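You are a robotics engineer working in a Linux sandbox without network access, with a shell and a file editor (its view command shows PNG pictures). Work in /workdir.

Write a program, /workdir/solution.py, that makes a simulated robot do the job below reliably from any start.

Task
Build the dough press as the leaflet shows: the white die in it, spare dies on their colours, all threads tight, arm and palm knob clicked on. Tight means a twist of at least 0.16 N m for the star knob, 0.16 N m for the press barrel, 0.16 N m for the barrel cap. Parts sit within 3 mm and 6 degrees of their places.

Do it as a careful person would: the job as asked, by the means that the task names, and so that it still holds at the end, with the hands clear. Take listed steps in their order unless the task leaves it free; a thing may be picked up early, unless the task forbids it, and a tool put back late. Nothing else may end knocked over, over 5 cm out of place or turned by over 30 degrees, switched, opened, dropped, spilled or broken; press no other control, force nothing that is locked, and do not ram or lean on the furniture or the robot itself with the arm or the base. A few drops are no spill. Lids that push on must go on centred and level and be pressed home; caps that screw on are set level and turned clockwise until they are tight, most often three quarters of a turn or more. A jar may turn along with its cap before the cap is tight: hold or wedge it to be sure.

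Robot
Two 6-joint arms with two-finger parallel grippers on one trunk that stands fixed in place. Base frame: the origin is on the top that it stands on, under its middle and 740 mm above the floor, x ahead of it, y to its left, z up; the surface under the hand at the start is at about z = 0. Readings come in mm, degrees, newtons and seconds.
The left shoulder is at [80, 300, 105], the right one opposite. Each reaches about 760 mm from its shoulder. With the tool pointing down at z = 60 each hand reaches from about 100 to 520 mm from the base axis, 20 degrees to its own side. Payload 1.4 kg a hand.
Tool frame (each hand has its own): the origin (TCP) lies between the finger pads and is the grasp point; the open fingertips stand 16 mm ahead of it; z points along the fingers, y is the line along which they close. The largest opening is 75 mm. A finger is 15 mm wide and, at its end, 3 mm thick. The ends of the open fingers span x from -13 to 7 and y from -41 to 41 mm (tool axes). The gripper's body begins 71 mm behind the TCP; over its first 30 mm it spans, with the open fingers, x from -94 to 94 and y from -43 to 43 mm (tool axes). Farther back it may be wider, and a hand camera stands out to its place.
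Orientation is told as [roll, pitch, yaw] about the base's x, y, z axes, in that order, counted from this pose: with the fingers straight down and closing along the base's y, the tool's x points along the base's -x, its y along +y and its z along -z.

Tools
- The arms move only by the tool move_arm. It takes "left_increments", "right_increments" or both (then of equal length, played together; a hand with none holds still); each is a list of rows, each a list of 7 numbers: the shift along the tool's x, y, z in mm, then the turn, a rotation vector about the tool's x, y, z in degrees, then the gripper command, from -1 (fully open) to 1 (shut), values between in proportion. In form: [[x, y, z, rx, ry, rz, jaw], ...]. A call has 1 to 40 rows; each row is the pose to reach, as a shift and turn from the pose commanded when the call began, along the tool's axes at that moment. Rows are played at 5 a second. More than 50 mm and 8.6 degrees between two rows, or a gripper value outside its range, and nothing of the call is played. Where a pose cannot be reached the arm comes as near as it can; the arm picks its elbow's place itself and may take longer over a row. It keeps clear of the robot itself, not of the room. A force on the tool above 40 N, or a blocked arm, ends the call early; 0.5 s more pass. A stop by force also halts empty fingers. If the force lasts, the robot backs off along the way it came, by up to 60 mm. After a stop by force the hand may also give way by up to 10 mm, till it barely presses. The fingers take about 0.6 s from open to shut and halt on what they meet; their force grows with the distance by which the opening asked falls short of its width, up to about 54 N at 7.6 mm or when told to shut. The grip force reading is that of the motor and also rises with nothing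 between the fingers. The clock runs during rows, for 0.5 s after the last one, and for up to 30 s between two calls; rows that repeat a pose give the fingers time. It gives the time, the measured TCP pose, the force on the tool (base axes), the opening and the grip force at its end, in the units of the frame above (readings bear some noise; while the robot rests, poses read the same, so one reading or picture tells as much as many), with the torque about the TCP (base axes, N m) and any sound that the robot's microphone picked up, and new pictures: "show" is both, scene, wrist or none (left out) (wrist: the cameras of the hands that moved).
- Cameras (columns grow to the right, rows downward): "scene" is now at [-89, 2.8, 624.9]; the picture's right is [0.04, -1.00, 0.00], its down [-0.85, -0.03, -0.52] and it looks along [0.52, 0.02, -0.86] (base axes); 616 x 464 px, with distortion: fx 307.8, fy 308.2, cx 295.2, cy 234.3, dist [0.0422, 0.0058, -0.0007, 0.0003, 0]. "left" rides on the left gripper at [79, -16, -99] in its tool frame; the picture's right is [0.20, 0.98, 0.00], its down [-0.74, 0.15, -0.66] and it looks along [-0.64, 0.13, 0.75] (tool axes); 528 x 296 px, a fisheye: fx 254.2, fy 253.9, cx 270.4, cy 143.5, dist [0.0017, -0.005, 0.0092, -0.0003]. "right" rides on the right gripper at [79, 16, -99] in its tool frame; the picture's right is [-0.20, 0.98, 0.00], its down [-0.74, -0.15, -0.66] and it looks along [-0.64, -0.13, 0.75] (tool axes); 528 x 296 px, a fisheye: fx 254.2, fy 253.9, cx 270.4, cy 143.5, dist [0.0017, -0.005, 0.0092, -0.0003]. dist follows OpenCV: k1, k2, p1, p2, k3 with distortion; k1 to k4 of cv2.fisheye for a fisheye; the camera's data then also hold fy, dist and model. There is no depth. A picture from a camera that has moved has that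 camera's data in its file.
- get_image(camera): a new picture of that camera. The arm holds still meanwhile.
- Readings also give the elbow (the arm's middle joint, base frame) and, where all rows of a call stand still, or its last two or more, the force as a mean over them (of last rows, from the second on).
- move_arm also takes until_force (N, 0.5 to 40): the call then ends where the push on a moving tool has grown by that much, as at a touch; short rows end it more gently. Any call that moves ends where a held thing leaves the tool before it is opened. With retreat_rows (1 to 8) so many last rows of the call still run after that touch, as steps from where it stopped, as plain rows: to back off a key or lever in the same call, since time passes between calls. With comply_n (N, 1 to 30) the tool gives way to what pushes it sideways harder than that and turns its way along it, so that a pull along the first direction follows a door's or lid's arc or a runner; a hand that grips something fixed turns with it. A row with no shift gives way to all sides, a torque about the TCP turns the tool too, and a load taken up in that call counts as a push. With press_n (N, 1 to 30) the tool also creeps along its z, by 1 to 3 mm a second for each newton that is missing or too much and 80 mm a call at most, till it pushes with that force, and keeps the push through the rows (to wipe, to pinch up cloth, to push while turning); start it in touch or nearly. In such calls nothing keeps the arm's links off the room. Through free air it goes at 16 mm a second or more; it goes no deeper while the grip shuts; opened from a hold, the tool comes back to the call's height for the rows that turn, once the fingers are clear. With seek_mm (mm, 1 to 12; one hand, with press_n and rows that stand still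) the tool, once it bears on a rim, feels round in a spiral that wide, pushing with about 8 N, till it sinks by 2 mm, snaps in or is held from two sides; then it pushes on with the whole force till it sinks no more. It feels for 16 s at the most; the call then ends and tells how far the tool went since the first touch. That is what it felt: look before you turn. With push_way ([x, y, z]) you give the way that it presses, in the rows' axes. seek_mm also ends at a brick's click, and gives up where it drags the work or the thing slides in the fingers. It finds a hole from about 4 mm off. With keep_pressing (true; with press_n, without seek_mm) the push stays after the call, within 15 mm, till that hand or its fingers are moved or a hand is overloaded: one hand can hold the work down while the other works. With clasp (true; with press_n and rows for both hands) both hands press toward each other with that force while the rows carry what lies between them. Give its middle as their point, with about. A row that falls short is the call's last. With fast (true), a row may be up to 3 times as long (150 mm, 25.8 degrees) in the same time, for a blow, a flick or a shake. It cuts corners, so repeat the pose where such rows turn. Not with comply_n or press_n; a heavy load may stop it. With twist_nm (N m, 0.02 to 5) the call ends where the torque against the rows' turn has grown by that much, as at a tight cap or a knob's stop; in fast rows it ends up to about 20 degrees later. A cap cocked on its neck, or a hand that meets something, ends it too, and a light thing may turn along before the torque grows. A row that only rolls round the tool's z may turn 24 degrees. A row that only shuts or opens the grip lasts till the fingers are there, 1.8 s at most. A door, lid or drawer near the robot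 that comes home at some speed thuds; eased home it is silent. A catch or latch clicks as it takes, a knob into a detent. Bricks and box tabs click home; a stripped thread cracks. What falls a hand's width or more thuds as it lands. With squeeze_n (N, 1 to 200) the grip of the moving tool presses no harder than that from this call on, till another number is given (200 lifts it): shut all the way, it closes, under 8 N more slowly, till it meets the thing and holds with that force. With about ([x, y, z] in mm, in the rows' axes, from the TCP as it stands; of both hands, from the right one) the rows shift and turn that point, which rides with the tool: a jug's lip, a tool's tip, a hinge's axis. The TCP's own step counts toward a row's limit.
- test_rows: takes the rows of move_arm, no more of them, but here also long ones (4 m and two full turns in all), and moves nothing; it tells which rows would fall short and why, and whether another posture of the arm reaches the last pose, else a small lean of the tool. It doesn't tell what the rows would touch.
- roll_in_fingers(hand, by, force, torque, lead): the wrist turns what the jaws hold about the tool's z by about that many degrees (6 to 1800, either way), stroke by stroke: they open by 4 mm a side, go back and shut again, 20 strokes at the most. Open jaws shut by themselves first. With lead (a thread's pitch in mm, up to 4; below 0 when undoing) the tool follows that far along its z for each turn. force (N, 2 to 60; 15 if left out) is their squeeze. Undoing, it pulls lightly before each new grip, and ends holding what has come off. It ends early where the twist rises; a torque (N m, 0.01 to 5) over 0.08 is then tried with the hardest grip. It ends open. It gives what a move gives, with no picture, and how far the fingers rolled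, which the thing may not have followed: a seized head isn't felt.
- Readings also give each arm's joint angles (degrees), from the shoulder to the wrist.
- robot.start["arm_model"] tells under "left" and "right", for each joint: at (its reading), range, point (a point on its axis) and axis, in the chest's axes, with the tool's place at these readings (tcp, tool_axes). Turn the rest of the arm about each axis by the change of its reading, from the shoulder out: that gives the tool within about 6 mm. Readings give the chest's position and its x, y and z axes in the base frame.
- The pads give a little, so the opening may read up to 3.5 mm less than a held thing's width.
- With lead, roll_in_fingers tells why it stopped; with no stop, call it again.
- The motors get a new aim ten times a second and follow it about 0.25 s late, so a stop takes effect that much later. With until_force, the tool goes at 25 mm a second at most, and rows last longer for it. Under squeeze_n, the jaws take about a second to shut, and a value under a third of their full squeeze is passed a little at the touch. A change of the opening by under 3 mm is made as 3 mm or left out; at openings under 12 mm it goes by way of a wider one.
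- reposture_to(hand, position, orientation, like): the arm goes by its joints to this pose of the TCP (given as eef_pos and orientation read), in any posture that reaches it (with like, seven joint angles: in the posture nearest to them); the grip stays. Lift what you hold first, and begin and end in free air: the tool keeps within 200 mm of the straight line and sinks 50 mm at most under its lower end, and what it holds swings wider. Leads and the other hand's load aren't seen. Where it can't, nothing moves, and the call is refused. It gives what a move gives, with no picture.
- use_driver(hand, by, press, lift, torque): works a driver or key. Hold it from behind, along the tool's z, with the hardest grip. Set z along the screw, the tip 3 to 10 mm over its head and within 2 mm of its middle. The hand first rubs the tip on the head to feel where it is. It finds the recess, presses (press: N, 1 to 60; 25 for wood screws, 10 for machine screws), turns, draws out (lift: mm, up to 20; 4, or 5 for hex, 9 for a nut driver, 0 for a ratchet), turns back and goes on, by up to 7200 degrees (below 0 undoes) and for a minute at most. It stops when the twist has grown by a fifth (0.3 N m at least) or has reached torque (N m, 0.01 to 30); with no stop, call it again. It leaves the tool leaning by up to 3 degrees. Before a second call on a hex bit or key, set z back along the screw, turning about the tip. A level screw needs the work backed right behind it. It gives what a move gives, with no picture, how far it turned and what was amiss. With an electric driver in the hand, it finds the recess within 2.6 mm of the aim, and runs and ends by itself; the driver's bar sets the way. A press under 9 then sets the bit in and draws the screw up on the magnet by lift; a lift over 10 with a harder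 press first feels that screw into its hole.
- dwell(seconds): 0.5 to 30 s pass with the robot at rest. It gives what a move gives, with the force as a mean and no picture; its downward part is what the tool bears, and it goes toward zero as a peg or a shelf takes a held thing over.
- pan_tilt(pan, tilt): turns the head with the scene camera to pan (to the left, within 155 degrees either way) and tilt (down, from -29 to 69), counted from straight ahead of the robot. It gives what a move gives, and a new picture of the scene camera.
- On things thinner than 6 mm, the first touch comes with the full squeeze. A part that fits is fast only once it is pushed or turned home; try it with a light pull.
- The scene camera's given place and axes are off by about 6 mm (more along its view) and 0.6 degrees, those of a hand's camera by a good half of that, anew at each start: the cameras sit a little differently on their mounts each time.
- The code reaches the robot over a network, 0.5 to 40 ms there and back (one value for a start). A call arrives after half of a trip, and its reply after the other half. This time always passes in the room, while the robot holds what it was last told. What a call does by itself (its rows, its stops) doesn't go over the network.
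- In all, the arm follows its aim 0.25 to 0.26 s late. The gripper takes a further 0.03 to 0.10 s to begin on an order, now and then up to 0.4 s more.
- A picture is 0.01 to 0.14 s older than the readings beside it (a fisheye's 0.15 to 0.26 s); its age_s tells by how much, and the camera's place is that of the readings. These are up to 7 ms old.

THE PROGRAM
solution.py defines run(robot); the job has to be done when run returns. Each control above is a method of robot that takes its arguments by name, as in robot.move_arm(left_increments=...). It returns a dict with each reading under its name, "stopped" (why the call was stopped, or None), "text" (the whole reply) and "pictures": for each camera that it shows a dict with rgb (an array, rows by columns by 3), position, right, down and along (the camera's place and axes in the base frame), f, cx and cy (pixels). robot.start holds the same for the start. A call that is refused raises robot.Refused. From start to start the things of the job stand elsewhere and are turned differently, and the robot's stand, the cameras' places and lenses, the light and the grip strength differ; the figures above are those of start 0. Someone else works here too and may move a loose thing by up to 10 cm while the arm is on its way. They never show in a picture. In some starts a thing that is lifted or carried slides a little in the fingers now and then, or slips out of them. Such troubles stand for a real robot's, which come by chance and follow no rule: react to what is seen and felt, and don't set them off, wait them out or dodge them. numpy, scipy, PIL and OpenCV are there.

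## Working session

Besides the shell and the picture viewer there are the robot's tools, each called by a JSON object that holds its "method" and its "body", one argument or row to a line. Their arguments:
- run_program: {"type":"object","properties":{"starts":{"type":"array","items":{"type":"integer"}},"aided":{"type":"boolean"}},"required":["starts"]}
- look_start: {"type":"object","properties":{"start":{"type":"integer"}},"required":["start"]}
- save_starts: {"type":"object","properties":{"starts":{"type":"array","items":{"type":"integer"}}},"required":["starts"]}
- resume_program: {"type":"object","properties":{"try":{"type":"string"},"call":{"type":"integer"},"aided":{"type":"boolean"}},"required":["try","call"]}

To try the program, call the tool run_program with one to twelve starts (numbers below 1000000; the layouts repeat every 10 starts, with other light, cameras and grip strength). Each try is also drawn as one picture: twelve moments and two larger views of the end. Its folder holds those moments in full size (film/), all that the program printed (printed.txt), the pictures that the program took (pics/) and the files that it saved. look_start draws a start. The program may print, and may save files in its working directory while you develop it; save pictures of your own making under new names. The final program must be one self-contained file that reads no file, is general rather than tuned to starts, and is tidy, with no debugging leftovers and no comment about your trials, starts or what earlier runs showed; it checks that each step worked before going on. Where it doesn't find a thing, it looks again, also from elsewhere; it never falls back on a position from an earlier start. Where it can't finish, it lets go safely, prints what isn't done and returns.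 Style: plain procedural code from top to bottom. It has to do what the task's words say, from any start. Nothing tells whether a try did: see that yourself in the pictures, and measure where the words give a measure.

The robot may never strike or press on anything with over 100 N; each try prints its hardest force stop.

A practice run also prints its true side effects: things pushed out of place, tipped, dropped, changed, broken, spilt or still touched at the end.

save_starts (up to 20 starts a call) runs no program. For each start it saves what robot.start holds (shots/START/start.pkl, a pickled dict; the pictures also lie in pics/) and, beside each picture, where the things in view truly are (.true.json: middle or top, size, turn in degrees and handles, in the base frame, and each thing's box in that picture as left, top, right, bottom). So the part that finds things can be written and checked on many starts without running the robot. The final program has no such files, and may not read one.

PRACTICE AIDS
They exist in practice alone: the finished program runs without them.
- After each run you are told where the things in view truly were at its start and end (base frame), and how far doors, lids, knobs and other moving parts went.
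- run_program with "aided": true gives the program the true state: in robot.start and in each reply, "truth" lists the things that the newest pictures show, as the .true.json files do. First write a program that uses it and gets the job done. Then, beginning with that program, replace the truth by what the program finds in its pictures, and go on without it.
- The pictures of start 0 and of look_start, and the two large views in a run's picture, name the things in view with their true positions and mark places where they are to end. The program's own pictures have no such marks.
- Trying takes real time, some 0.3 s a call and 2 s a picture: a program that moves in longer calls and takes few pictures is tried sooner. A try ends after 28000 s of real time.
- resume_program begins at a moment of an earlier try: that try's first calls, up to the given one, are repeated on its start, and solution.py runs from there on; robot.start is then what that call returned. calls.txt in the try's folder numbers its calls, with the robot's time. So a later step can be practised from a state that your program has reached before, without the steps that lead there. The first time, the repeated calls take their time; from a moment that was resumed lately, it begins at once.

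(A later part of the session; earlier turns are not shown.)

```bash
cd /workdir; cat src/80_run.py dev/hooks.py dev/f1.py dev/build.py dev/nap.py dev/ed.py
```

```text
# ---------------------------------------------------------------- the job

def engaged(name):
    """Whether a part is past the last rim on its way, and only has to be made fast."""
    parent, _, rims, fastening = STEPS[name]
    return fastening != 'laid' and JOB['things'][name]['on'] == parent and norm(offset(name)[:2]) < 3 and offset(name)[2] < rims[-1][0] - 1


def take_hold_again(name):
    """Grips a part on its seat; returns the hand and the part's turn."""
    costs = {hand: seating_costs(hand, name, column(name, 'pose')) + (2 * column(name, 'cost') + column(name, 'seating'))[:, None]
             for hand in SIDE}
    hand = min(SIDE, key=lambda hand: costs[hand].min())
    style, k = np.unravel_index(costs[hand].argmin(), costs[hand].shape)
    heading = turns_of(name, 10)[k]
    JOB['things'][name]['pose'] = STEPS[name][1] @ turn('z', heading) @ shift(z=offset(name)[2])
    if costs[hand].min() >= BARRED or not grasp(name, hand, GRIPS[name][style]):
        raise RuntimeError('cannot take hold of the %s again' % name)
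    return hand, heading


def seated(name):
    T, allowed = inv(seat_of(name)) @ where(name), 2.4 + 0.3 * JOB['tries']
    return max(norm(T[:2, 3]), abs(T[2, 3]), lean(T) / 1.4) < allowed


def check_seat(name, hand):
    """Makes sure that a part that was let go sits in its place; in doubt it is looked at from elsewhere."""
    parent, seat = STEPS[name][:2]
    seen = study(name, SIDE)
    if not seen or not seated(name):
        doubt(name, spread(1, 2))
        watch(hand, middle_of(name), [name, parent], other_hand(hand) + ' camera')
        if not study(name, [hand, other_hand(hand), 'scene']):
            find_anew([name], look('scene'))
    if not seated(name):
        raise RuntimeError('the %s is not in its place' % name)
    T = inv(seat_of(name)) @ where(name)
    believe(name, seat @ turn('z', angle(T[1, 0], T[0, 0])), spread(0.4, (0.4, 0.4, 0.7)), parent)


def fit_part(name):
    _, _, rims, fastening = STEPS[name]
    if engaged(name):
        hand, heading = take_hold_again(name)
    else:
        hand = bring(name)
        heading = line_up(name, hand)
        for rim, sink in rims:
            feel_in(name, hand, heading, rim, sink)
    FASTEN[fastening](name, hand, heading)
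    check_seat(name, hand)
    JOB['done'].append(name)


def withdraw(hand):
    """Gets a hand clear of the work: a held part goes straight up, empty fingers open and go straight back."""
    load = load_of(hand)
    if abs(posture(hand) - PARKED).max() < 8:
        return
    if JOB[hand]['adrift']:
        anchor(hand)
    relax(hand)
    if load:
        over = offset(load[0])
        glide(hand, shift(z=max(10, hover(load[0]) - over[2]) if norm(over[:2]) < 15 else 10) @ where(hand))
    else:
        set_jaws(hand, min(75, JOB['reading'][hand + '_opening'] + 18))
        if room(hand, posture(hand), JOB[hand]['opening']) < 20:
            glide(hand, where(hand) @ shift(z=-45))
    park(hand)


def attempt(action, *arguments):
    """Carries out an action; tells whether it went well."""
    try:
        action(*arguments)
    except (RuntimeError, JOB['robot'].Refused) as trouble:
        print('trouble:', trouble)
        return False
    return True


def persist(action, *arguments):
    """Tries an action several times, with the hands withdrawn and the table looked over in between."""
    for tries in range(5):
        JOB['tries'] = tries
        if attempt(action, *arguments):
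            JOB['tries'] = 0
            return True
        for hand in 2 * sorted(SIDE, key=lambda hand: bool(load_of(hand))):
            attempt(withdraw, hand)
            forget_bends(hand, 0.07)
        attempt(survey)
        for hand in SIDE:
            if load_of(hand) and tries:
                attempt(put_aside, hand)
    return False


def run(robot):
    JOB.update(robot=robot, reading=robot.start)
    start_belief()
    for hand in SIDE:
        spot(hand, take_in(hand, robot.start['pictures'][hand]))
    picture = take_in('scene', robot.start['pictures']['scene'])
    for names in (FIXTURES[:1], FIXTURES):
        scan(picture, names)
    going = persist(survey) and all(persist(calibrate, hand) for hand in ('right', 'left'))
    for _ in range(len(STEPS) + 5):
        review(look('scene'))
        to_do = [name for name in STEPS if name not in JOB['done']]
        if not going or not to_do:
            break
        going = persist(fit_part, to_do[0])
    for hand in SIDE:
        if load_of(hand):
            attempt(put_aside, hand)
        attempt(park, hand)
    print('not done: ' + ', '.join(to_do) if to_do else 'the dough press is built')

# ================= DEV ONLY
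import pickle, time, traceback, os
np.set_printoptions(precision=1,suppress=True,linewidth=220)
DEV={'n':0,'log':open('log.txt','w'),'pics':[],'t0':time.time(),'truth':{},'k':0}
TRUE={'dough press stand':'stand','dough press leaflet':'leaflet','die board':'left board','press parts board':'right board','steel drip cup':'drip cup','press plunger':'plunger','press barrel':'barrel',**{c+' press die':c+' die' for c in('red','yellow','green','blue','white')}}
def log(*a):
    print('[%d %.0fs]'%(DEV['n'],JOB['reading']['time']),*a,file=DEV['log']);DEV['log'].flush()
def say(*a): log(*a);print('[%d]'%DEV['n'],*a)
def true_pose(n,t):
    R=turn('z',t['yaw']+(90 if n=='leaflet' else 0));c=t['centre']
    if n in('stand','leaflet','left board','right board'): return shift(c[0],c[1],0)@R
    return shift(*c)@R@shift(-53.5*(n=='press arm'),0,-t['size'][2]/2)
def brief(T): return '(%.1f %.1f %.1f | %.1f %.1f yaw %.1f)'%(*T[:3,3],np.degrees(T[0,2]),np.degrees(T[1,2]),angle(T[1,0],T[0,0]))
_act=act
def act(control,**k):
    DEV['n']+=1
    r=_act(control,**k)
    for t in r.get('truth') or []: DEV['truth'][TRUE.get(t['name'],t['name'])]=dict(t,n=DEV['n'])
    extra=[l for l in r['text'].split('\n') if not l.startswith(('time:','left_','right_','chest','head pan','left joints','right joints')) and l.strip()]
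    if control!='get_image':
        h=k.get('hand') or ('left' if 'left_increments' in k else 'right')
        o={a:(np.round(b,2).tolist() if a in('push_way','about') else b) for a,b in k.items() if 'increments' not in a and a not in('hand','position','orientation')}
        log('  ',control[:4],h[0],len(k.get(h+'_increments',[])),o or '',where(h)[:3,3],'e',JOB[h]['motors'].round(0),'F',r[h+'_wrist_force'],r[h+'_wrist_torque'],'op',r[h+'_opening'],' / '.join(extra)[:400])
    return r
_take_in=take_in
def take_in(camera,picture):
    p=_take_in(camera,picture);p['fits']=[];p['n']=DEV['n'];flush_pics();DEV['pics'].append(p)
    pickle.dump(({k:v for k,v in JOB.items() if k!='robot' and k!='reading'},{k:v for k,v in JOB['reading'].items() if k!='pictures'},{k:p[k] for k in p if k not in('smooth','channels','level','ridges','fits','maps')},DEV['truth']),open('v%03d.pkl'%DEV['n'],'wb'))
    return p
def flush_pics():
    for p in DEV['pics']:
        im=cv2.resize(np.ascontiguousarray(p['rgb'][...,::-1]),None,fx=2,fy=2,interpolation=cv2.INTER_CUBIC)
        for f in p['fits']:
            for u,g in zip(f['pixels'],f['hits']):
                x,y=np.round((u+.5)*2-.5).astype(int)
                if 0<=x<im.shape[1]-1 and 0<=y<im.shape[0]-1: im[y:y+2,x:x+2]=(0,255,0) if g>.4 else (255,0,255)
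        cv2.imwrite('v%03d.jpg'%p['n'],im[::-1,::-1] if p['model']=='fisheye' else im)
    DEV['pics']=[]
_match=match
def match(name,picture,*a,**k):
    f=_match(name,picture,*a,**k);DEV['last']=f
    if f: picture.setdefault('fits',[]).append(f)
    return f
_spot=spot
def spot(name,picture,*a,**k):
    before=relative(name,picture['camera'])[0];r=_spot(name,picture,*a,**k);f=DEV['last']
    d=untwist(inv(before)@relative(name,picture['camera'])[0]);t=DEV['truth'].get(name);e=''
    if t and t['n']==picture.get('n'):
        c=apply(where(name),np.array([[53.5*(name=='press arm'),0,t['size'][2]/2]]))[0];e='err %s tilt %.0f/%s'%(c-t['centre'],lean(where(name)),t.get('tilt',0))
    log('spot',name,picture['camera'][:5],r,'m %.2f n %d s %.1f'%(f['match'],f['amount'],f['strain']) if f else '','d',d,e)
    return r
def snapshot(tag):
    pickle.dump({k:v for k,v in JOB.items() if k!='robot' and k!='reading'},open('snap%03d.pkl'%DEV['n'],'wb'));log('SNAP',tag)
def guarded(f):
    def run(robot):
        try: f(robot)
        except Exception: say(traceback.format_exc()[-900:])
        flush_pics();pickle.dump(DEV.get('steers'),open('steers.pkl','wb'));say('real %.0f s, sim %.0f s, cpu %.0f s'%(time.time()-DEV['t0'],JOB['reading']['time'],time.process_time()))
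    return run
_glide=glide
def glide(hand,T,*a,**k):
    r=_glide(hand,T,*a,**k);l=load_of(hand)
    if l and norm(offset(l[0])[:2])<12:
        S=seat_of(l[0]);w=inv(S)@T@l[1]
        log('      want',w[:3,3],'got',offset(l[0]),'tilt',np.degrees((inv(S)@where(l[0]))[:2,2]),'f',np.array(k.get('force',0)),'lead',JOB[hand]['command']-JOB[hand]['motors'])
    return r
def seen(name): 
    t=DEV['truth'].get(name,{});return '%s c=%s yaw %s tilt %s (call %s)'%(name,t.get('centre'),t.get('yaw'),t.get('tilt'),t.get('n'))
_swing=swing
def swing(name,h,grip,hs,*c,**k):
    A=seat_of(name);r=_swing(name,h,grip,hs,*c,**k);a,b=hs
    w=inv(A@turn('z',b))@where(h)@inv(grip)
    if b<a: log('      swing %.0f short %.1f'%(b-a,angle(w[1,0],w[0,0])),w[:3,3],'h %.1f'%c[0][1],'tq',r[h+'_wrist_torque'],'grip',r[h+'_grip_force'],'STOP' if r['stopped'] else '')
    return r
_study=study
def study(name,cameras):
    r=_study(name,cameras);T=inv(seat_of(name))@where(name);c=relative(name,STEPS[name][0])[2]
    log('  == STUDY',name,offset(name),'tilt',np.degrees(T[:2,2]),'sd',np.sqrt(np.diag(c))[:3].round(2).tolist(),seen(name));return r
_steer=steer
def steer(hand,way,rest=2,force=(0,0,0),**k):
    a=JOB[hand];m0=a['motors'].copy();sag=a['sag'].copy();r=_steer(hand,way,rest,force,**k);l=load_of(hand)
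    DEV.setdefault('steers',[]).append(dict(n=DEV['n'],hand=hand,way=np.array(way),m0=m0,m=a['motors'],c=a['command'],push=a['push'],sag=sag,rest=rest,force=np.array(force),load=l,u=lead_for(hand,posture(hand),(0,0,1))-lead_for(hand,posture(hand),0),q=posture(hand)))
    return r
def traced(name,show=lambda r:''):
    f=globals()[name]
    def g(*a,**k):
        w=[x if isinstance(x,(str,float,int)) else '.' for x in a];log('>>',name,*w)
        if name=='fit_part': snapshot(a[0])
        r=f(*a,**k);log('<<',name,*w,show(r));return r
    globals()[name]=g
for _n in ('survey','calibrate','fold_napkin','fit_part','withdraw','put_aside','set_down','take_hold_again','check_seat','feel_in','let_go'): traced(_n)
traced('grasp',str);traced('line_up',str);traced('watch',str)
traced('plan',lambda r:(r[0],round(angle(np.hypot(r[1]['pose'][0,2],r[1]['pose'][1,2]),-r[1]['pose'][2,2])),r[1]['width'],None if r[2] is None else brief(r[2])))
_scan=scan
def scan(picture,names):
    was=[n for n in names if lost(n)];_scan(picture,names);picture['fits']=[f for f in picture.get('fits',[]) if f['match']>.5]
    def err(n):
        t=DEV['truth'].get(n);return (apply(where(n),np.array([[53.5*(n=='press arm'),0,t['size'][2]/2]]))[0]-t['centre'])[:2].round().tolist() if t else middle_of(n)
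    if was: log('SCAN',picture['camera'],{n:None if lost(n) else err(n) for n in was})
def attempt(action,*a):
    try: action(*a)
    except (RuntimeError,JOB['robot'].Refused) as e:
        say('TROUBLE',a,str(e)[:300]);DEV['troubles']=DEV.get('troubles',0)+1
        if DEV['troubles']>DEV.get('most',99): raise Exception('too many troubles')
        return False
    return True
DEV['most']=5
run=guarded(run)
"""build.py final | build.py exp.py [snapshot.pkl]"""
import glob,sys,base64,zlib,pickle
s=''.join(open(f).read() for f in sorted(glob.glob('/workdir/src/*.py'))).rstrip()+'\n'
if sys.argv[1]!='final':
    s+=open('/workdir/dev/hooks.py').read()
    if len(sys.argv)>2:
        b=base64.b64encode(zlib.compress(open(sys.argv[2],'rb').read())).decode()
        s+=f"import base64,zlib\ndef restore(robot):\n    JOB.update(pickle.loads(zlib.decompress(base64.b64decode('{b}'))),robot=robot,reading=robot.start);DEV['n']={int(sys.argv[2][-7:-4])}\n"
    s+=open(sys.argv[1]).read()
open('/workdir/solution.py','w').write(s);compile(s,'solution.py','exec');print(len(s.split('\n')),'lines')
from lib import *
for run,n,name in (('021_start210',423,'white die'),('021_start211',117,'blue die'),('021_start213',78,'green die')):
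    f=sorted(glob.glob(f'../runs/{run}/v*.pkl'))[-1]
    J,R,p,tr=pickle.load(open(f,'rb'));JOB.clear();JOB.update(J,reading=R);JOB['tries']=0
    near=middle_of(name)[:2];cloth=JOB['napkin'];print(run,near,'walls',JOB['walls'],'cloth',cloth.min(0),cloth.max(0),cloth.mean(0),'leaflet',where('leaflet')[:3,3],napkin_gap(near))
    edge = cloth[norm(cloth - near, axis=1).argmin()]
    way = np.r_[unit(cloth.mean(0) - edge), 0]
    inward, headings, tilts = (a.ravel() for a in np.meshgrid((35, 45, 55), np.arange(0, 360, 15), np.arange(0, 61, 10)))
    pinch = shift(*(np.r_[edge, 2] + inward[:, None] * way).T) @ turn('z', headings) @ turn('y', -tilts) @ DOWN @ shift(z=-TIP)
    stops = shift(*(np.outer((0, 0, 60, 60, 60), way) + np.outer((0, 60, 55, 30, 95), (0, 0, 1))).T) @ pinch[:, None]
    q=joints_for('left',stops);sp=slack('left',q);gap=room('left',q,44,finger_worth=5,others=[PARKED]);m=np.minimum(sp.min(1),gap.min(1))
    print(edge,way)
    for k in np.argsort(-m)[:3]: print(inward[k],headings[k],tilts[k],sp[k].round(),gap[k].round())
def sub(p,a,b,n=1):
    p='/workdir/src/'+p;s=open(p).read();assert s.count(a)>=1,(p,a);assert n==0 or s.count(a)==n,(p,a,s.count(a));open(p,'w').write(s.replace(a,b))
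```

```bash
cd /workdir; cat src/40_belief.py src/47_find.py; cat dev/lib.py dev/t8.py
```

```text
# ---------------------------------------------------------------- what is known
# One Kalman filter holds the arms' errors and the poses of cameras and things. Each pose is given in the frame of
# what the thing is on (None: the table), and has six rows of the covariance.

BENDS = np.array([0, 0, 0, 0, 0, 0, 0, 0.8, 0.8, 3, 4, 0, -0.22, -0.04, -0.03, -0.04, -0.14, -0.12])
BEND_DOUBT = np.array([2, 1.5, 1.5, 2, 2, 2.5, 0, 1, 1, 2, 2, 0, 0.05, 0.03, 0.03, 0.04, 0.04, 0.04])
WOBBLE = spread(0.5, 0.18)
MOUNT = spread((2.5, 2.5, 4.5), 0.35)
NUDGED = spread((3, 3, 0.2), (0.2, 0.2, 3))
SLID = spread(4, 5)


def new_rows(cov):
    """Adds rows to the filter and returns their slice."""
    n = len(JOB['cov'])
    JOB['cov'] = np.pad(JOB['cov'], (0, len(cov)))
    JOB['cov'][n:, n:] = cov
    return slice(n, n + len(cov))


def believe(name, pose, cov, on=None):
    """Sets where a thing is, and forgets what was known of it."""
    rows = JOB['things'][name]['rows'] if name in JOB['things'] else new_rows(cov)
    JOB['cov'][rows] = JOB['cov'][:, rows] = 0
    JOB['cov'][rows, rows] = cov
    JOB['things'][name] = {'pose': pose, 'on': on, 'rows': rows}


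def doubt(name, cov):
    rows = JOB['things'][name]['rows']
    JOB['cov'][rows, rows] += cov


def read_pose(hand):
    reading = JOB['reading']
    roll, pitch, yaw = reading[hand + '_orientation']
    return shift(*reading[hand + '_eef_pos']) @ turn('z', yaw) @ turn('y', pitch) @ turn('x', roll) @ DOWN


def given_pose(picture):
    T = shift(*picture['position'])
    left, _, right = np.linalg.svd(np.array([picture['right'], picture['down'], picture['along']]).T)
    T[:3, :3] = left @ right
    return T


def bend_terms(hand, q, strain):
    """What a joint's true angle differs from its motor's by: an offset, sag under the hand's weight, and play."""
    return np.c_[np.eye(6), np.diag(joint_twists(hand, q)[1]), np.diag(np.tanh(np.broadcast_to(strain, 6) / 0.4))]


def posture(hand):
    """The true joint angles."""
    arm = JOB[hand]
    return arm['motors'] + bend_terms(hand, arm['motors'], arm['command'] - arm['motors']) @ arm['bends'] - 0.08 * arm['push']


def locate(name):
    """A thing's pose, and the twist by which each row of the filter moves it."""
    if name is None:
        return np.eye(4), np.zeros((6, len(JOB['cov'])))
    thing = JOB['things'][name]
    T, slopes = locate(thing['on'])
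    if name in SIDE:
        arm, q = JOB[name], posture(name)
        slopes[:, arm['rows']] = adjoint(T) @ joint_twists(name, q)[0] @ bend_terms(name, q, arm['command'] - arm['motors'])
        T = T @ forward(name, q)
    T = T @ thing['pose']
    slopes[:, thing['rows']] += adjoint(T)
    return T, slopes


def where(name):
    if name is None:
        return np.eye(4)
    thing = JOB['things'][name]
    return where(thing['on']) @ (forward(name, posture(name)) @ thing['pose'] if name in SIDE else thing['pose'])


def relative(name, to):
    """A thing's pose in another's frame, the slopes of that pose, and its uncertainty."""
    (T, slopes), (base, base_slopes) = locate(name), locate(to)
    slopes = adjoint(inv(T)) @ (slopes - base_slopes)
    return inv(base) @ T, slopes, slopes @ JOB['cov'] @ slopes.T


def learn(name, to, measured, information, pull=np.zeros(6)):
    """Takes in a measurement of a thing's pose in another's frame."""
    change = np.zeros(len(JOB['cov']))
    for _ in range(2):
        T, slopes, cov = relative(name, to)
        gain = JOB['cov'] @ slopes.T @ inv(np.eye(6) + information @ cov)
        step = gain @ (information @ (untwist(inv(T) @ measured) + slopes @ change) + pull) - change
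        change += step
        for thing in JOB['things'].values():
            thing['pose'] = thing['pose'] @ twist(step[thing['rows']])
        for hand in SIDE:
            JOB[hand]['bends'] = JOB[hand]['bends'] + step[JOB[hand]['rows']]
    cov = JOB['cov'] - gain @ information @ slopes @ JOB['cov']
    JOB['cov'] = (cov + cov.T) / 2


def learn_fit(name, camera, found, coarseness=1.0):
    """Takes in a fit, allowing for what the shapes and pictures are off by."""
    T, middle = found['pose'], form_of(name)['middle']
    far = norm(apply(T, middle[None])) / 150
    carry = adjoint(shift(*middle))
    floor = carry @ spread(0.15 * far * coarseness, 0.15 * coarseness) @ carry.T
    sight = np.r_[unit(middle - inv(T)[:3, 3]), 0, 0, 0]
    soften = inv(np.eye(6) + found['information'] @ (floor + np.outer(sight, sight) * (0.6 * far * coarseness) ** 2))
    learn(name, camera, T, soften @ found['information'], soften @ found['pull'])


def fade_wobble(hand):
    """The part of the tool's error that no term explains holds only near the posture in which it was seen."""
    arm, tool = JOB[hand], JOB['things'][hand]
    keep = 0.97 * np.exp(-norm(arm['motors'] - arm['seen at']) / 30)
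    arm['seen at'] = arm['motors']
    tool['pose'] = twist(keep * untwist(tool['pose']))
    JOB['cov'][tool['rows']] *= keep
    JOB['cov'][:, tool['rows']] *= keep
    doubt(hand, (1 - keep ** 2) * WOBBLE)


def forget_bends(hand, share):
    rows = JOB[hand]['rows']
    JOB['cov'][rows, rows] += np.diag(share * BEND_DOUBT) ** 2


def form_of(name):
    return hand_shape(JOB['reading'][name + '_opening']) if name in SIDE else SHAPES[name]


def known_things():
    return [name for name in SHAPES if not lost(name)]


def covers(eye, but):
    """The shapes that may hide a thing from a camera at this pose."""
    return [(form_of(name), inv(eye) @ where(name), 1.5 if name in SIDE else -0.3)
            for name in known_things() + list(SIDE) if name not in (*but, *FLAT)] + [(TRUNK, inv(eye), 0)]


def start_belief():
    JOB.update({'cov': np.zeros((0, 0)), 'things': {}, 'wood': {}, 'last': {}, 'not at': {}, 'tries': 0, 'done': [],
                'walls': np.array([620.0, 600.0]), 'napkin': np.array([[-5000.0, 0.0]])})
    for name in SHAPES:
        believe(name, NOWHERE, spread(0, 0))
    for hand in SIDE:
        motors = inverse(hand, read_pose(hand))
        JOB[hand] = {'motors': motors, 'command': motors, 'seen at': motors, 'bends': BENDS, 'sag': np.zeros(6),
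                     'rows': new_rows(np.diag(BEND_DOUBT ** 2)), 'opening': 75.0, 'adrift': True, 'push': np.zeros(6)}
        foot = adjoint(shift(60, 300 * SIDE[hand]))
        believe(hand + ' foot', np.eye(4), foot @ spread((1, 1, 2), (0.6, 0.6, 0)) @ foot.T)
        believe(hand, np.eye(4), WOBBLE, hand + ' foot')
        believe(hand + ' camera', inv(read_pose(hand)) @ given_pose(JOB['reading']['pictures'][hand]), MOUNT, hand)
    believe('head', np.eye(4), spread(0, 0))
    believe('scene camera', np.eye(4), spread((5, 5, 9), 0.6), 'head')


# ---------------------------------------------------------------- finding things
# A tint is log(red / green), log(blue / green) and log(brightness), less those of the table's wood.

def dots(r, z, x=0.0, y=0.0, count=8):
    a = np.arange(count) * 2 * np.pi / count
    return np.c_[x + r * np.cos(a), y + r * np.sin(a), np.full(count, z)]


TINTS = {'red': ((0.68, 0.18, -0.38), (0.14, 0.13, 0.4)), 'yellow': ((0.07, -0.83, -0.35), (0.1, 0.26, 0.5)),
         'green': ((-0.76, -0.19, -0.45), (0.15, 0.12, 0.4)), 'blue': ((-0.58, 0.78, -0.38), (0.14, 0.13, 0.4)),
         'white': ((-0.17, 0.28, 0.28), (0.06, 0.08, 0.3)), 'orange': ((0.44, -0.44, -0.35), (0.11, 0.18, 0.4)),
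         'steel': ((-0.18, 0.29, -0.25), (0.07, 0.09, 0.4)), 'black': ((-0.16, 0.29, -0.85), (0.08, 0.12, 0.3)),
         'brass': ((0.15, -0.95, -0.55), (0.15, 0.3, 0.7)), 'neck': ((0.02, -0.25, -0.4), (0.1, 0.3, 0.45)),
         'wood': ((0.03, 0.0, -0.15), (0.07, 0.09, 0.4)), 'pale wood': ((-0.03, 0.03, 0.15), (0.05, 0.07, 0.35)),
         'dark wood': ((0.085, 0.02, -0.36), (0.035, 0.07, 0.22)), 'napkin': ((-0.36, 0.06, -0.4), (0.11, 0.11, 0.5))}
PATCHES = {**{name: {name[:-4]: np.r_[dots(18, 12), dots(8, 12, count=4)]} for name in [*POCKETS, 'white die']},
           'stand': {'white': np.array([(x, y, 16) for x in (-122, -80, -20, 70, 122) for y in (-5, 62)]),
                     **{name[:-4]: dots(8, 12, x, POCKET_ROW, 3) for name, x in POCKETS.items()}},
           'leaflet': {'white': np.array([(134 * f - 96, y, 265 * f) for f in (0.03, 0.3, 0.6, 0.9) for y in (-203, -60, 100, 203)])},
           **dict.fromkeys(['left board', 'right board'], {'dark wood': outline(corners(112, 112), 8, gap=40)[:, :3]}),
           'cleaning pin': {'orange': line((0, 0, 26), (0, 0, 60), gap=5)[:, :3]}, 'drip cup': {'steel': np.r_[dots(16, 33), dots(6, 33, count=3)]},
           'press arm': {'white': np.array([(x, y, 11) for x in (-11, 20, 34, 48) for y in (-5, 5)]), 'neck': dots(24, 19, 90)},
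           'star knob': {'black': dots(11, 19)}, 'barrel': {'brass': np.r_[dots(22, 6, count=6), dots(20, 43, count=5), dots(20, 78, count=6)]},
           'plunger': {'white': dots(16, 10)}, 'barrel cap': {'brass': np.r_[dots(25, 14), dots(14, 16, count=4)]},
           'palm knob': {'pale wood': np.r_[dots(13, 30), dots(4, 33, count=3)]}}
FIXTURES = ('stand', 'leaflet', 'left board', 'right board')
ON_THE_LEFT = ('left board', *POCKETS, 'white die', 'cleaning pin', 'drip cup')
TABLE = np.array([[-70.0, -540.0], [660.0, 730.0]])
NOWHERE = shift(-5000)


def lost(name):
    return where(name)[0, 3] < -2000


def support(x, y):
    """The height of the surface at a place, and how far the nearest board's edge is."""
    out = [abs(apply(inv(where(name)), np.stack([x, y, 0 * x], -1))[..., :2]).max(-1) - 125 for name in FIXTURES[2:]]
    return 8.0 * (np.min(out, 0) < 0), abs(np.array(out)).min(0)


def ground(picture):
    """For every third pixel, the point of the table behind it, and whether no arm or known thing is in the way."""
    eye = where(picture['camera'])
    if 'rays' not in picture:
        pixels = np.stack(np.meshgrid(*(np.arange(1.0, n, 3) for n in picture['level'].shape[::-1])), -1)
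        lens = np.array([[picture['f'], 0, picture['cx']], [0, picture['fy'], picture['cy']], [0, 0, 1]])
        model = cv2.fisheye if picture['model'] == 'fisheye' else cv2
        rays = model.undistortPoints(pixels.reshape(-1, 1, 2), lens, np.array(picture['dist'], float))[:, 0]
        picture['rays'] = np.c_[rays, np.ones(len(rays))], in_frame(picture, pixels)
    rays, usable = picture['rays']
    points = rays * ((eye[2, 3] - 9) / np.maximum(-rays @ eye[2, :3], 1e-3))[:, None]
    placed = apply(eye, points)
    free = usable.ravel() & (abs(placed[:, :2] - TABLE.mean(0)) < (TABLE[1] - TABLE[0]) / 2 + 300).all(1)
    free[free] = ~shaded(np.zeros(3), points[free], *picture['arms'])
    free[free] = unhidden(points[free], covers(eye, []))
    return placed.reshape(*usable.shape, 3), free.reshape(usable.shape)


def tints_of(picture):
    """Each pixel's tint, and whether it may show a thing that is not yet known."""
    points, free = ground(picture)
    logs = np.log(picture['smooth'] + 6) @ np.array([[1, -1, 0], [0, -1, 1], [1 / 3] * 3], np.float32).T
    bare = free & (abs(points[..., :2] - (300, 50)) < (260, 500)).all(-1)
    if bare.sum() > 1500:
        on_board = support(*points[bare][:, :2].T)[0][:, None] > 0
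        JOB['wood'][picture['camera']] = np.median(logs[1::3, 1::3][bare] - on_board * TINTS['dark wood'][0], 0)
    free = cv2.resize(free.astype(np.float32), None, fx=3, fy=3)
    return logs - JOB['wood'].get(picture['camera'], (0.26, -0.43, 4.67)), np.pad(free, (0, 2))[:logs.shape[0], :logs.shape[1]]


def likeness(tints, colour):
    """How like a colour each pixel is, and how unlike the table."""
    own, table = (1 / (1 + (((tints - TINTS[c][0]) / TINTS[c][1]) ** 2).sum(-1) ** 2 / 16) for c in (colour, 'wood'))
    return own if 'wood' in colour else own * own / (own + table)


def colour_merit(name, picture, maps, free, poses):
    """How well the thing's colours are seen where these poses put them, and how little of the first is seen around."""
    def share(values, points):
        at = np.round(project(picture, points)).astype(int)
        u, v = np.clip(at[..., 0], 0, free.shape[1] - 1), np.clip(at[..., 1], 0, free.shape[0] - 1)
        weights = free[v, u] * (points[..., 2] > 0)
        return (values[v, u] * weights).sum(-1) / np.maximum(weights.sum(-1), 0.6 * weights.shape[-1])

    T, form, patches = inv(where(picture['camera'])) @ poses, SHAPES[name], PATCHES[name]
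    inner = np.mean([share(maps[colour], apply(T, points)) for colour, points in patches.items()], 0)
    if name in FIXTURES:
        halo = apply(T, (form['edges'][::len(form['edges']) // 20, :3] - form['middle']) * 1.12 + form['middle'])
    else:
        halo = apply(T, next(iter(patches.values())).mean(0)[None]) + dots(min(form['size'], 50) + 8, 0, count=12)
    return inner, share(maps[next(iter(patches))], halo) * (name != 'stand')


def resting_poses(name):
    """The ways in which a thing may lie, its middle over the origin."""
    form, poses = SHAPES[name], []
    for tilt in (0, 93) if name == 'barrel' else (0,):
        T = turn('y', tilt) @ shift(*-form['middle'])
        T = shift(z=-apply(T, form['edges'][:, :3])[:, 2].min()) @ T if tilt else shift(*-form['middle'][:2])
        headings = (np.arange(-135, -44, 7.5) if name == 'stand' else np.arange(-16, 17, 8) if name in FIXTURES
                    else np.arange(0, 360, 15) if tilt or name == 'press arm' else [0])
        poses += list(turn('z', np.array(headings)) @ T)
    return np.array(poses)


def resting_doubt(name, pose):
    """How far from a guessed pose a thing may lie; at a board's edge it may lean."""
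    middle, size = SHAPES[name]['middle'], SHAPES[name]['size']
    centre = apply(pose, middle[None])[0]
    if name in FIXTURES:
        cov = spread((9, 9, 0.3), (0.15, 0.15, 3))
    else:
        leaning = support(*centre[:2])[1] < size
        heading = 18 if name == 'star knob' else 7
        cov = spread((4, 4, 3), (9, 9, heading)) if leaning else spread((4, 4, 0.7), (1.5, 1.5, heading))
    carry = adjoint(inv(pose) @ shift(*centre))
    return carry @ cov @ carry.T


def come_to_rest(name, pose, eye):
    """Slides a seen pose along the line of sight till the thing rests, flat or leaning on a board's edge; gives its doubt too."""
    form = SHAPES[name]
    centre = apply(pose, form['middle'][None])[0]
    way, tilt = angle(pose[1, 2], pose[0, 2]), lean(pose)
    level = turn('z', way) @ turn('y', 93 * (tilt > 50) - tilt) @ turn('z', -way) @ shift(*-centre) @ pose
    ways, tilts = np.meshgrid(np.arange(0, 360, 10), np.arange(0, 33, 1.5))
    tries = turn('z', ways) @ turn('y', tilts) @ turn('z', -ways) @ level
    points = apply(tries, form['edges'][::2, :3]) - (0, 0, form['edges'][:, 2].min())
    for _ in range(3):
        heights = (support(points[..., 0] + centre[0], points[..., 1] + centre[1])[0] - points[..., 2]).max(-1) + 0.01 * tilts
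        heights[np.cumsum(heights > heights[0, 0] + 0.3, 0) > 0] = np.inf
        centre = centre + (centre - eye) * (heights.min() - centre[2]) / (centre - eye)[2]
    best = np.unravel_index(heights.argmin(), heights.shape)
    slant = 7 if support(*centre[:2])[1] < 9 else 3 if tilts[best] else 1
    carry = adjoint(inv(tries[best]))
    return shift(*centre) @ tries[best], carry @ spread((50, 50, 0.5 + slant / 4), (slant, slant, 18)) @ carry.T


def clearance(points, but=None):
    """How far points are from the robot's feet and the known things that stand on the table or the boards."""
    gaps = distance(TRUNK['solids'], points)
    for name in known_things():
        if name not in (but, *FLAT):
            gaps = np.minimum(gaps, distance(SHAPES[name]['solids'], apply(inv(where(name)), points)))
    return gaps


def middle_of(name):
    return apply(where(name), SHAPES[name]['middle'][None])[0]


def expected(name):
    """Where a lost thing is looked for first: where it last was, or else on its side of the stand."""
    if name in JOB['last'] or name == 'stand':
        return JOB['last'].get(name, TABLE.mean(0))
    return middle_of('stand')[:2] + ((280, 0) if name == 'leaflet' else (20, 290 if name in ON_THE_LEFT else -290))


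def lose(name):
    if not lost(name):
        JOB['last'][name] = middle_of(name)[:2]
    believe(name, NOWHERE, spread(0, 0))


def sightings(name, picture, tints, free):
    """Fits of a lost thing at the places where its colours are, each with its merit."""
    form, eye, rests = SHAPES[name], where(picture['camera']), resting_poses(name)
    maps = {colour: likeness(tints, colour) for colour in PATCHES[name]}
    if name == 'palm knob':
        grey = picture['channels'][..., 0] + 6
        around = cv2.medianBlur(np.minimum(grey, 255).astype(np.uint8), 31 if picture['camera'] == 'scene camera' else 81)
        maps['pale wood'] *= np.clip((grey / around - 1.02) / 0.1, 0, 1)
    low, high = expected(name) + [[-170], [170]] if name in FIXTURES else TABLE
    gap = 10 if name in FIXTURES else 5
    x, y = (a.ravel() for a in np.mgrid[low[0]:high[0]:gap, low[1]:high[1]:gap])
    places = shift(x, y, support(x, y)[0] * (name not in FIXTURES))
    if name not in FIXTURES:
        glow = cv2.dilate(cv2.blur(next(iter(maps.values())) * free, (3, 3)), np.ones((21, 21)))
        at = project(picture, apply(inv(eye), places[:, :3, 3] + form['middle'] * (0, 0, 0.7)))
        at = np.clip(at, 0, np.array(free.shape[::-1]) - 1).astype(int)
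        places = places[(glow[at[:, 1], at[:, 0]] > 0.25) & (clearance(places[:, :3, 3] + (0, 0, 4)) > 8)]
    if not len(places):
        return []
    merits = np.array([np.subtract(*colour_merit(name, picture, maps, free, places @ rest)) for rest in rests])
    least, found = max(0.12, 0.4 * merits.max()), []
    for _ in range(3 if name in FIXTURES else 6):
        k, i = np.unravel_index(merits.argmax(), merits.shape)
        if merits[k, i] < least:
            break
        merits[:, norm((places - places[i])[:, :2, 3], axis=1) < max(25, 0.45 * form['size'])] = 0
        for heading in (0, 180) if name == 'barrel' and k else (0,):
            guess = places[i] @ turn('z', heading) @ rests[k]
            believe(name, guess, resting_doubt(name, guess))
            seen = match(name, picture, 0)
            if seen:
                inner, outer = colour_merit(name, picture, maps, free, eye @ seen['pose'])
                whole = unhidden(apply(seen['pose'], edge_points(form, seen['pose'])), [(form, seen['pose'], -0.15)]) @ form['edges'][:, 7]
                place = places[i, :3, 3] + (0, 0, 4)
                merit = (seen['match'] * np.sqrt(max(inner - 0.7 * outer, 0)) * (seen['amount'] / whole) ** 0.3
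                         / (1 + (norm(place[:2] - expected(name)) / 520) ** 4)
                         * 0.7 ** sum(norm(place[:2] - other) < 20 for other in JOB['not at'].get(name, [])))
                found.append({**seen, 'name': name, 'guess': guess, 'place': place, 'merit': merit})
    believe(name, NOWHERE, spread(0, 0))
    return found


def scan(picture, names):
    """Looks for those of the things that are lost all over a picture; the best sightings take their places first."""
    names = [name for name in names if lost(name)]
    if not names:
        return
    tints, free = tints_of(picture)
    for seen in sorted((seen for name in names for seen in sightings(name, picture, tints, free)), key=lambda seen: -seen['merit']):
        name, eye = seen['name'], where(picture['camera'])
        points = apply(eye @ seen['pose'], SHAPES[name]['edges'][::4, :3])
        if seen['merit'] > 0.44 and lost(name) and (name in FIXTURES or min(clearance(points).min() + 7, clearance(seen['place'][None])[0] - 12) > 0):
            if name in (*FIXTURES, 'cleaning pin'):
                believe(name, seen['guess'], resting_doubt(name, seen['guess']) + spread((50, 50, 0), (0, 0, 10)))
            else:
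                believe(name, *come_to_rest(name, eye @ seen['pose'], eye[:3, 3]))
            learn_fit(name, picture['camera'], seen, 1 if name in FIXTURES else 2)
    if lost('holder') and not lost('cleaning pin'):
        believe('holder', shift(*middle_of('cleaning pin')[:2]), spread(0, 0))


def chart(picture):
    """Notes where the table ends at the walls, and what the checked napkin covers."""
    tints, unknown = tints_of(picture)
    points, free = ground(picture)
    wood = np.maximum(likeness(tints, 'wood'), likeness(tints, 'dark wood'))[1::3, 1::3]
    for k, middle in enumerate((-280, 340)):
        strip = free & (abs(points[..., 1 - k] - middle) < 110) & (points[..., k] > 420)
        order = np.argsort(points[strip][:, k])
        if len(order) > 40:
            JOB['walls'][k] = points[strip][order[np.cumsum(wood[strip][order] - 0.5).argmax()], k]
    x, y = np.mgrid[TABLE[0, 0]:JOB['walls'][0]:5, TABLE[0, 1]:JOB['walls'][1]:5]
    at = project(picture, apply(inv(where(picture['camera'])), np.stack([x, y, 0 * x + 15], -1)))
    cloth = cv2.remap(cv2.blur(likeness(tints, 'napkin') * unknown, (3, 3)), at.astype(np.float32), None, cv2.INTER_LINEAR) > 0.5
    cloth = cv2.morphologyEx(cloth.astype(np.uint8), cv2.MORPH_OPEN, np.ones((3, 3)))
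    cloth = cv2.morphologyEx(cloth, cv2.MORPH_CLOSE, cv2.getStructuringElement(cv2.MORPH_ELLIPSE, (11, 11)))
    labels = cv2.connectedComponents(cloth)[1]
    areas = np.bincount(labels.ravel(), cloth.ravel())
    if areas.max() > 100:
        JOB['napkin'] = np.stack([x, y], -1)[labels == areas.argmax()]


def napkin_gap(points):
    return cKDTree(JOB['napkin']).query(points[..., :2])[0]


import glob,pickle,sys,time,json,os
for _f in sorted(glob.glob('/workdir/src/*.py')): exec(compile(open(_f).read(),_f,'exec'))
from mont import mont
np.set_printoptions(precision=2,suppress=True,linewidth=200)
TRUE={'dough press stand':'stand','dough press leaflet':'leaflet','die board':'left board','press parts board':'right board','steel drip cup':'drip cup','press plunger':'plunger','press barrel':'barrel',**{c+' press die':c+' die' for c in('red','yellow','green','blue','white')}}
def truths(r): return {TRUE.get(t['name'],t['name']):t for t in r.get('truth',[])}
def true_pose(n,t):
    R=turn('z',t['yaw']+(90 if n=='leaflet' else 0));c=t['centre']
    if n in('stand','leaflet','left board','right board'): return shift(c[0],c[1],0)@R
    return shift(*c)@R@shift(-53.5*(n=='press arm'),0,-t['size'][2]/2)
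def load(run):
    L=pickle.load(open(glob.glob(f'/workdir/runs/{run}*/log.pkl')[0],'rb'));out=[];last=None
    for k,l in enumerate(L):
        r=l[2]
        if 'left_eef_pos' in r:last=r
        for c,p in r.get('pictures',{}).items(): out.append(dict(p,cam=c,r=last,k=k+1,truth=truths(r)))
    return out
def draw(pic,fits,k=2,flip=True):
    im=cv2.resize(np.ascontiguousarray(pic['rgb'][...,::-1]),None,fx=k,fy=k,interpolation=cv2.INTER_CUBIC)
    for f in filter(None,fits):
        for u,g in zip(f['pixels'],f['hits']):
            x,y=np.round((u+.5)*k-.5).astype(int)
            if x>=0 and y>=0: im[max(y-(k>2),0):y+1,max(x-(k>2),0):x+1]=(0,255,0) if g>.4 else (255,0,255)
    return im[::-1,::-1].copy() if pic['model']=='fisheye' and flip else im
def crop(pic,f,out=200,k=4,pad=8):
    im=draw(pic,[f],k,False);u=(f['pixels']+.5)*k;c=(u.max(0)+u.min(0))/2;w=int((u.max(0)-u.min(0)).max()+2*pad*k)
    im=cv2.resize(cv2.getRectSubPix(im,(w,w),tuple(map(float,c))),(out,out),interpolation=cv2.INTER_AREA)
    return im[::-1,::-1].copy() if pic['model']=='fisheye' else im
SURVEY=['006_start20']+[f'007_start2{k}' for k in range(1,6)]+[f'008_start2{k}' for k in range(6,10)]
def layout_truth(i):
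    T={}
    for p in load(SURVEY[i]):
        for n,t in p['truth'].items(): T[n]=t
    return T
from ds import *
SV,ST,LTS=pickle.load(open('/tmp/ds.pkl','rb'))
def fake(i):
    f='/tmp/fake%d.pkl'%i
    if not os.path.exists(f):
        for j,(s,c,st,r,p,Tp) in enumerate([d for d in SV if d[1]=='scene'][2*i:2*i+2]):
            if j==0: setup(r,st)
            pic=take_in(c,p);look_over(pic)
            if j==0: chart(pic)
        pickle.dump(JOB,open(f,'wb'))
    JOB.clear();JOB.update(pickle.load(open(f,'rb')))
    for h in SIDE: JOB[h]['motors']=JOB[h]['command']=PARKED.copy()
    for n,c in ((('green die',(521,532)),) if i==4 else (('white die',(553,441)),('palm knob',(149,-313))) if i==6 else ()): believe(n,shift(*c),spread(1,1))
def dry():
    out=[]
    for n in STEPS:
        s=n.replace(' die','').replace('barrel cap','cap').replace('cleaning ','').replace('drip ','').replace('press ','').replace(' knob','')+':'
        for k in range(3):
            try: h,g,pl=plan(n)
            except RuntimeError as e: s+='FAIL';break
            G=g['pose'];s+='%s%d'%(h[0].upper(),round(angle(np.hypot(G[0,2],G[1,2]),-G[2,2])*np.sign(G[2,0])*-1))+'r'*(g['width']==66)+'/%.0f'%handling_costs(h,n,where(n),G[None],30)[0]+'N'*int(cloth_risk(n,where(n)@G)>0)
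            if pl is None: s+='/%.0f'%seating_costs(h,n,G[None]).min();break
            s+='>';believe(n,pl,spread(1,1))
        believe(n,STEPS[n][1],spread(1,1),STEPS[n][0]);out.append(s)
    return ' '.join(out)
if __name__=='__main__':
  for i in map(int,sys.argv[1]):
    fake(i);t=time.time()
    if len(sys.argv)>2: JOB['things']['stand']['pose']=shift(*eval(sys.argv[2])[:2])@where('stand')@turn('z',eval(sys.argv[2])[2])
    print(i,dry(),'%.0fs'%(time.time()-t),flush=True)
```

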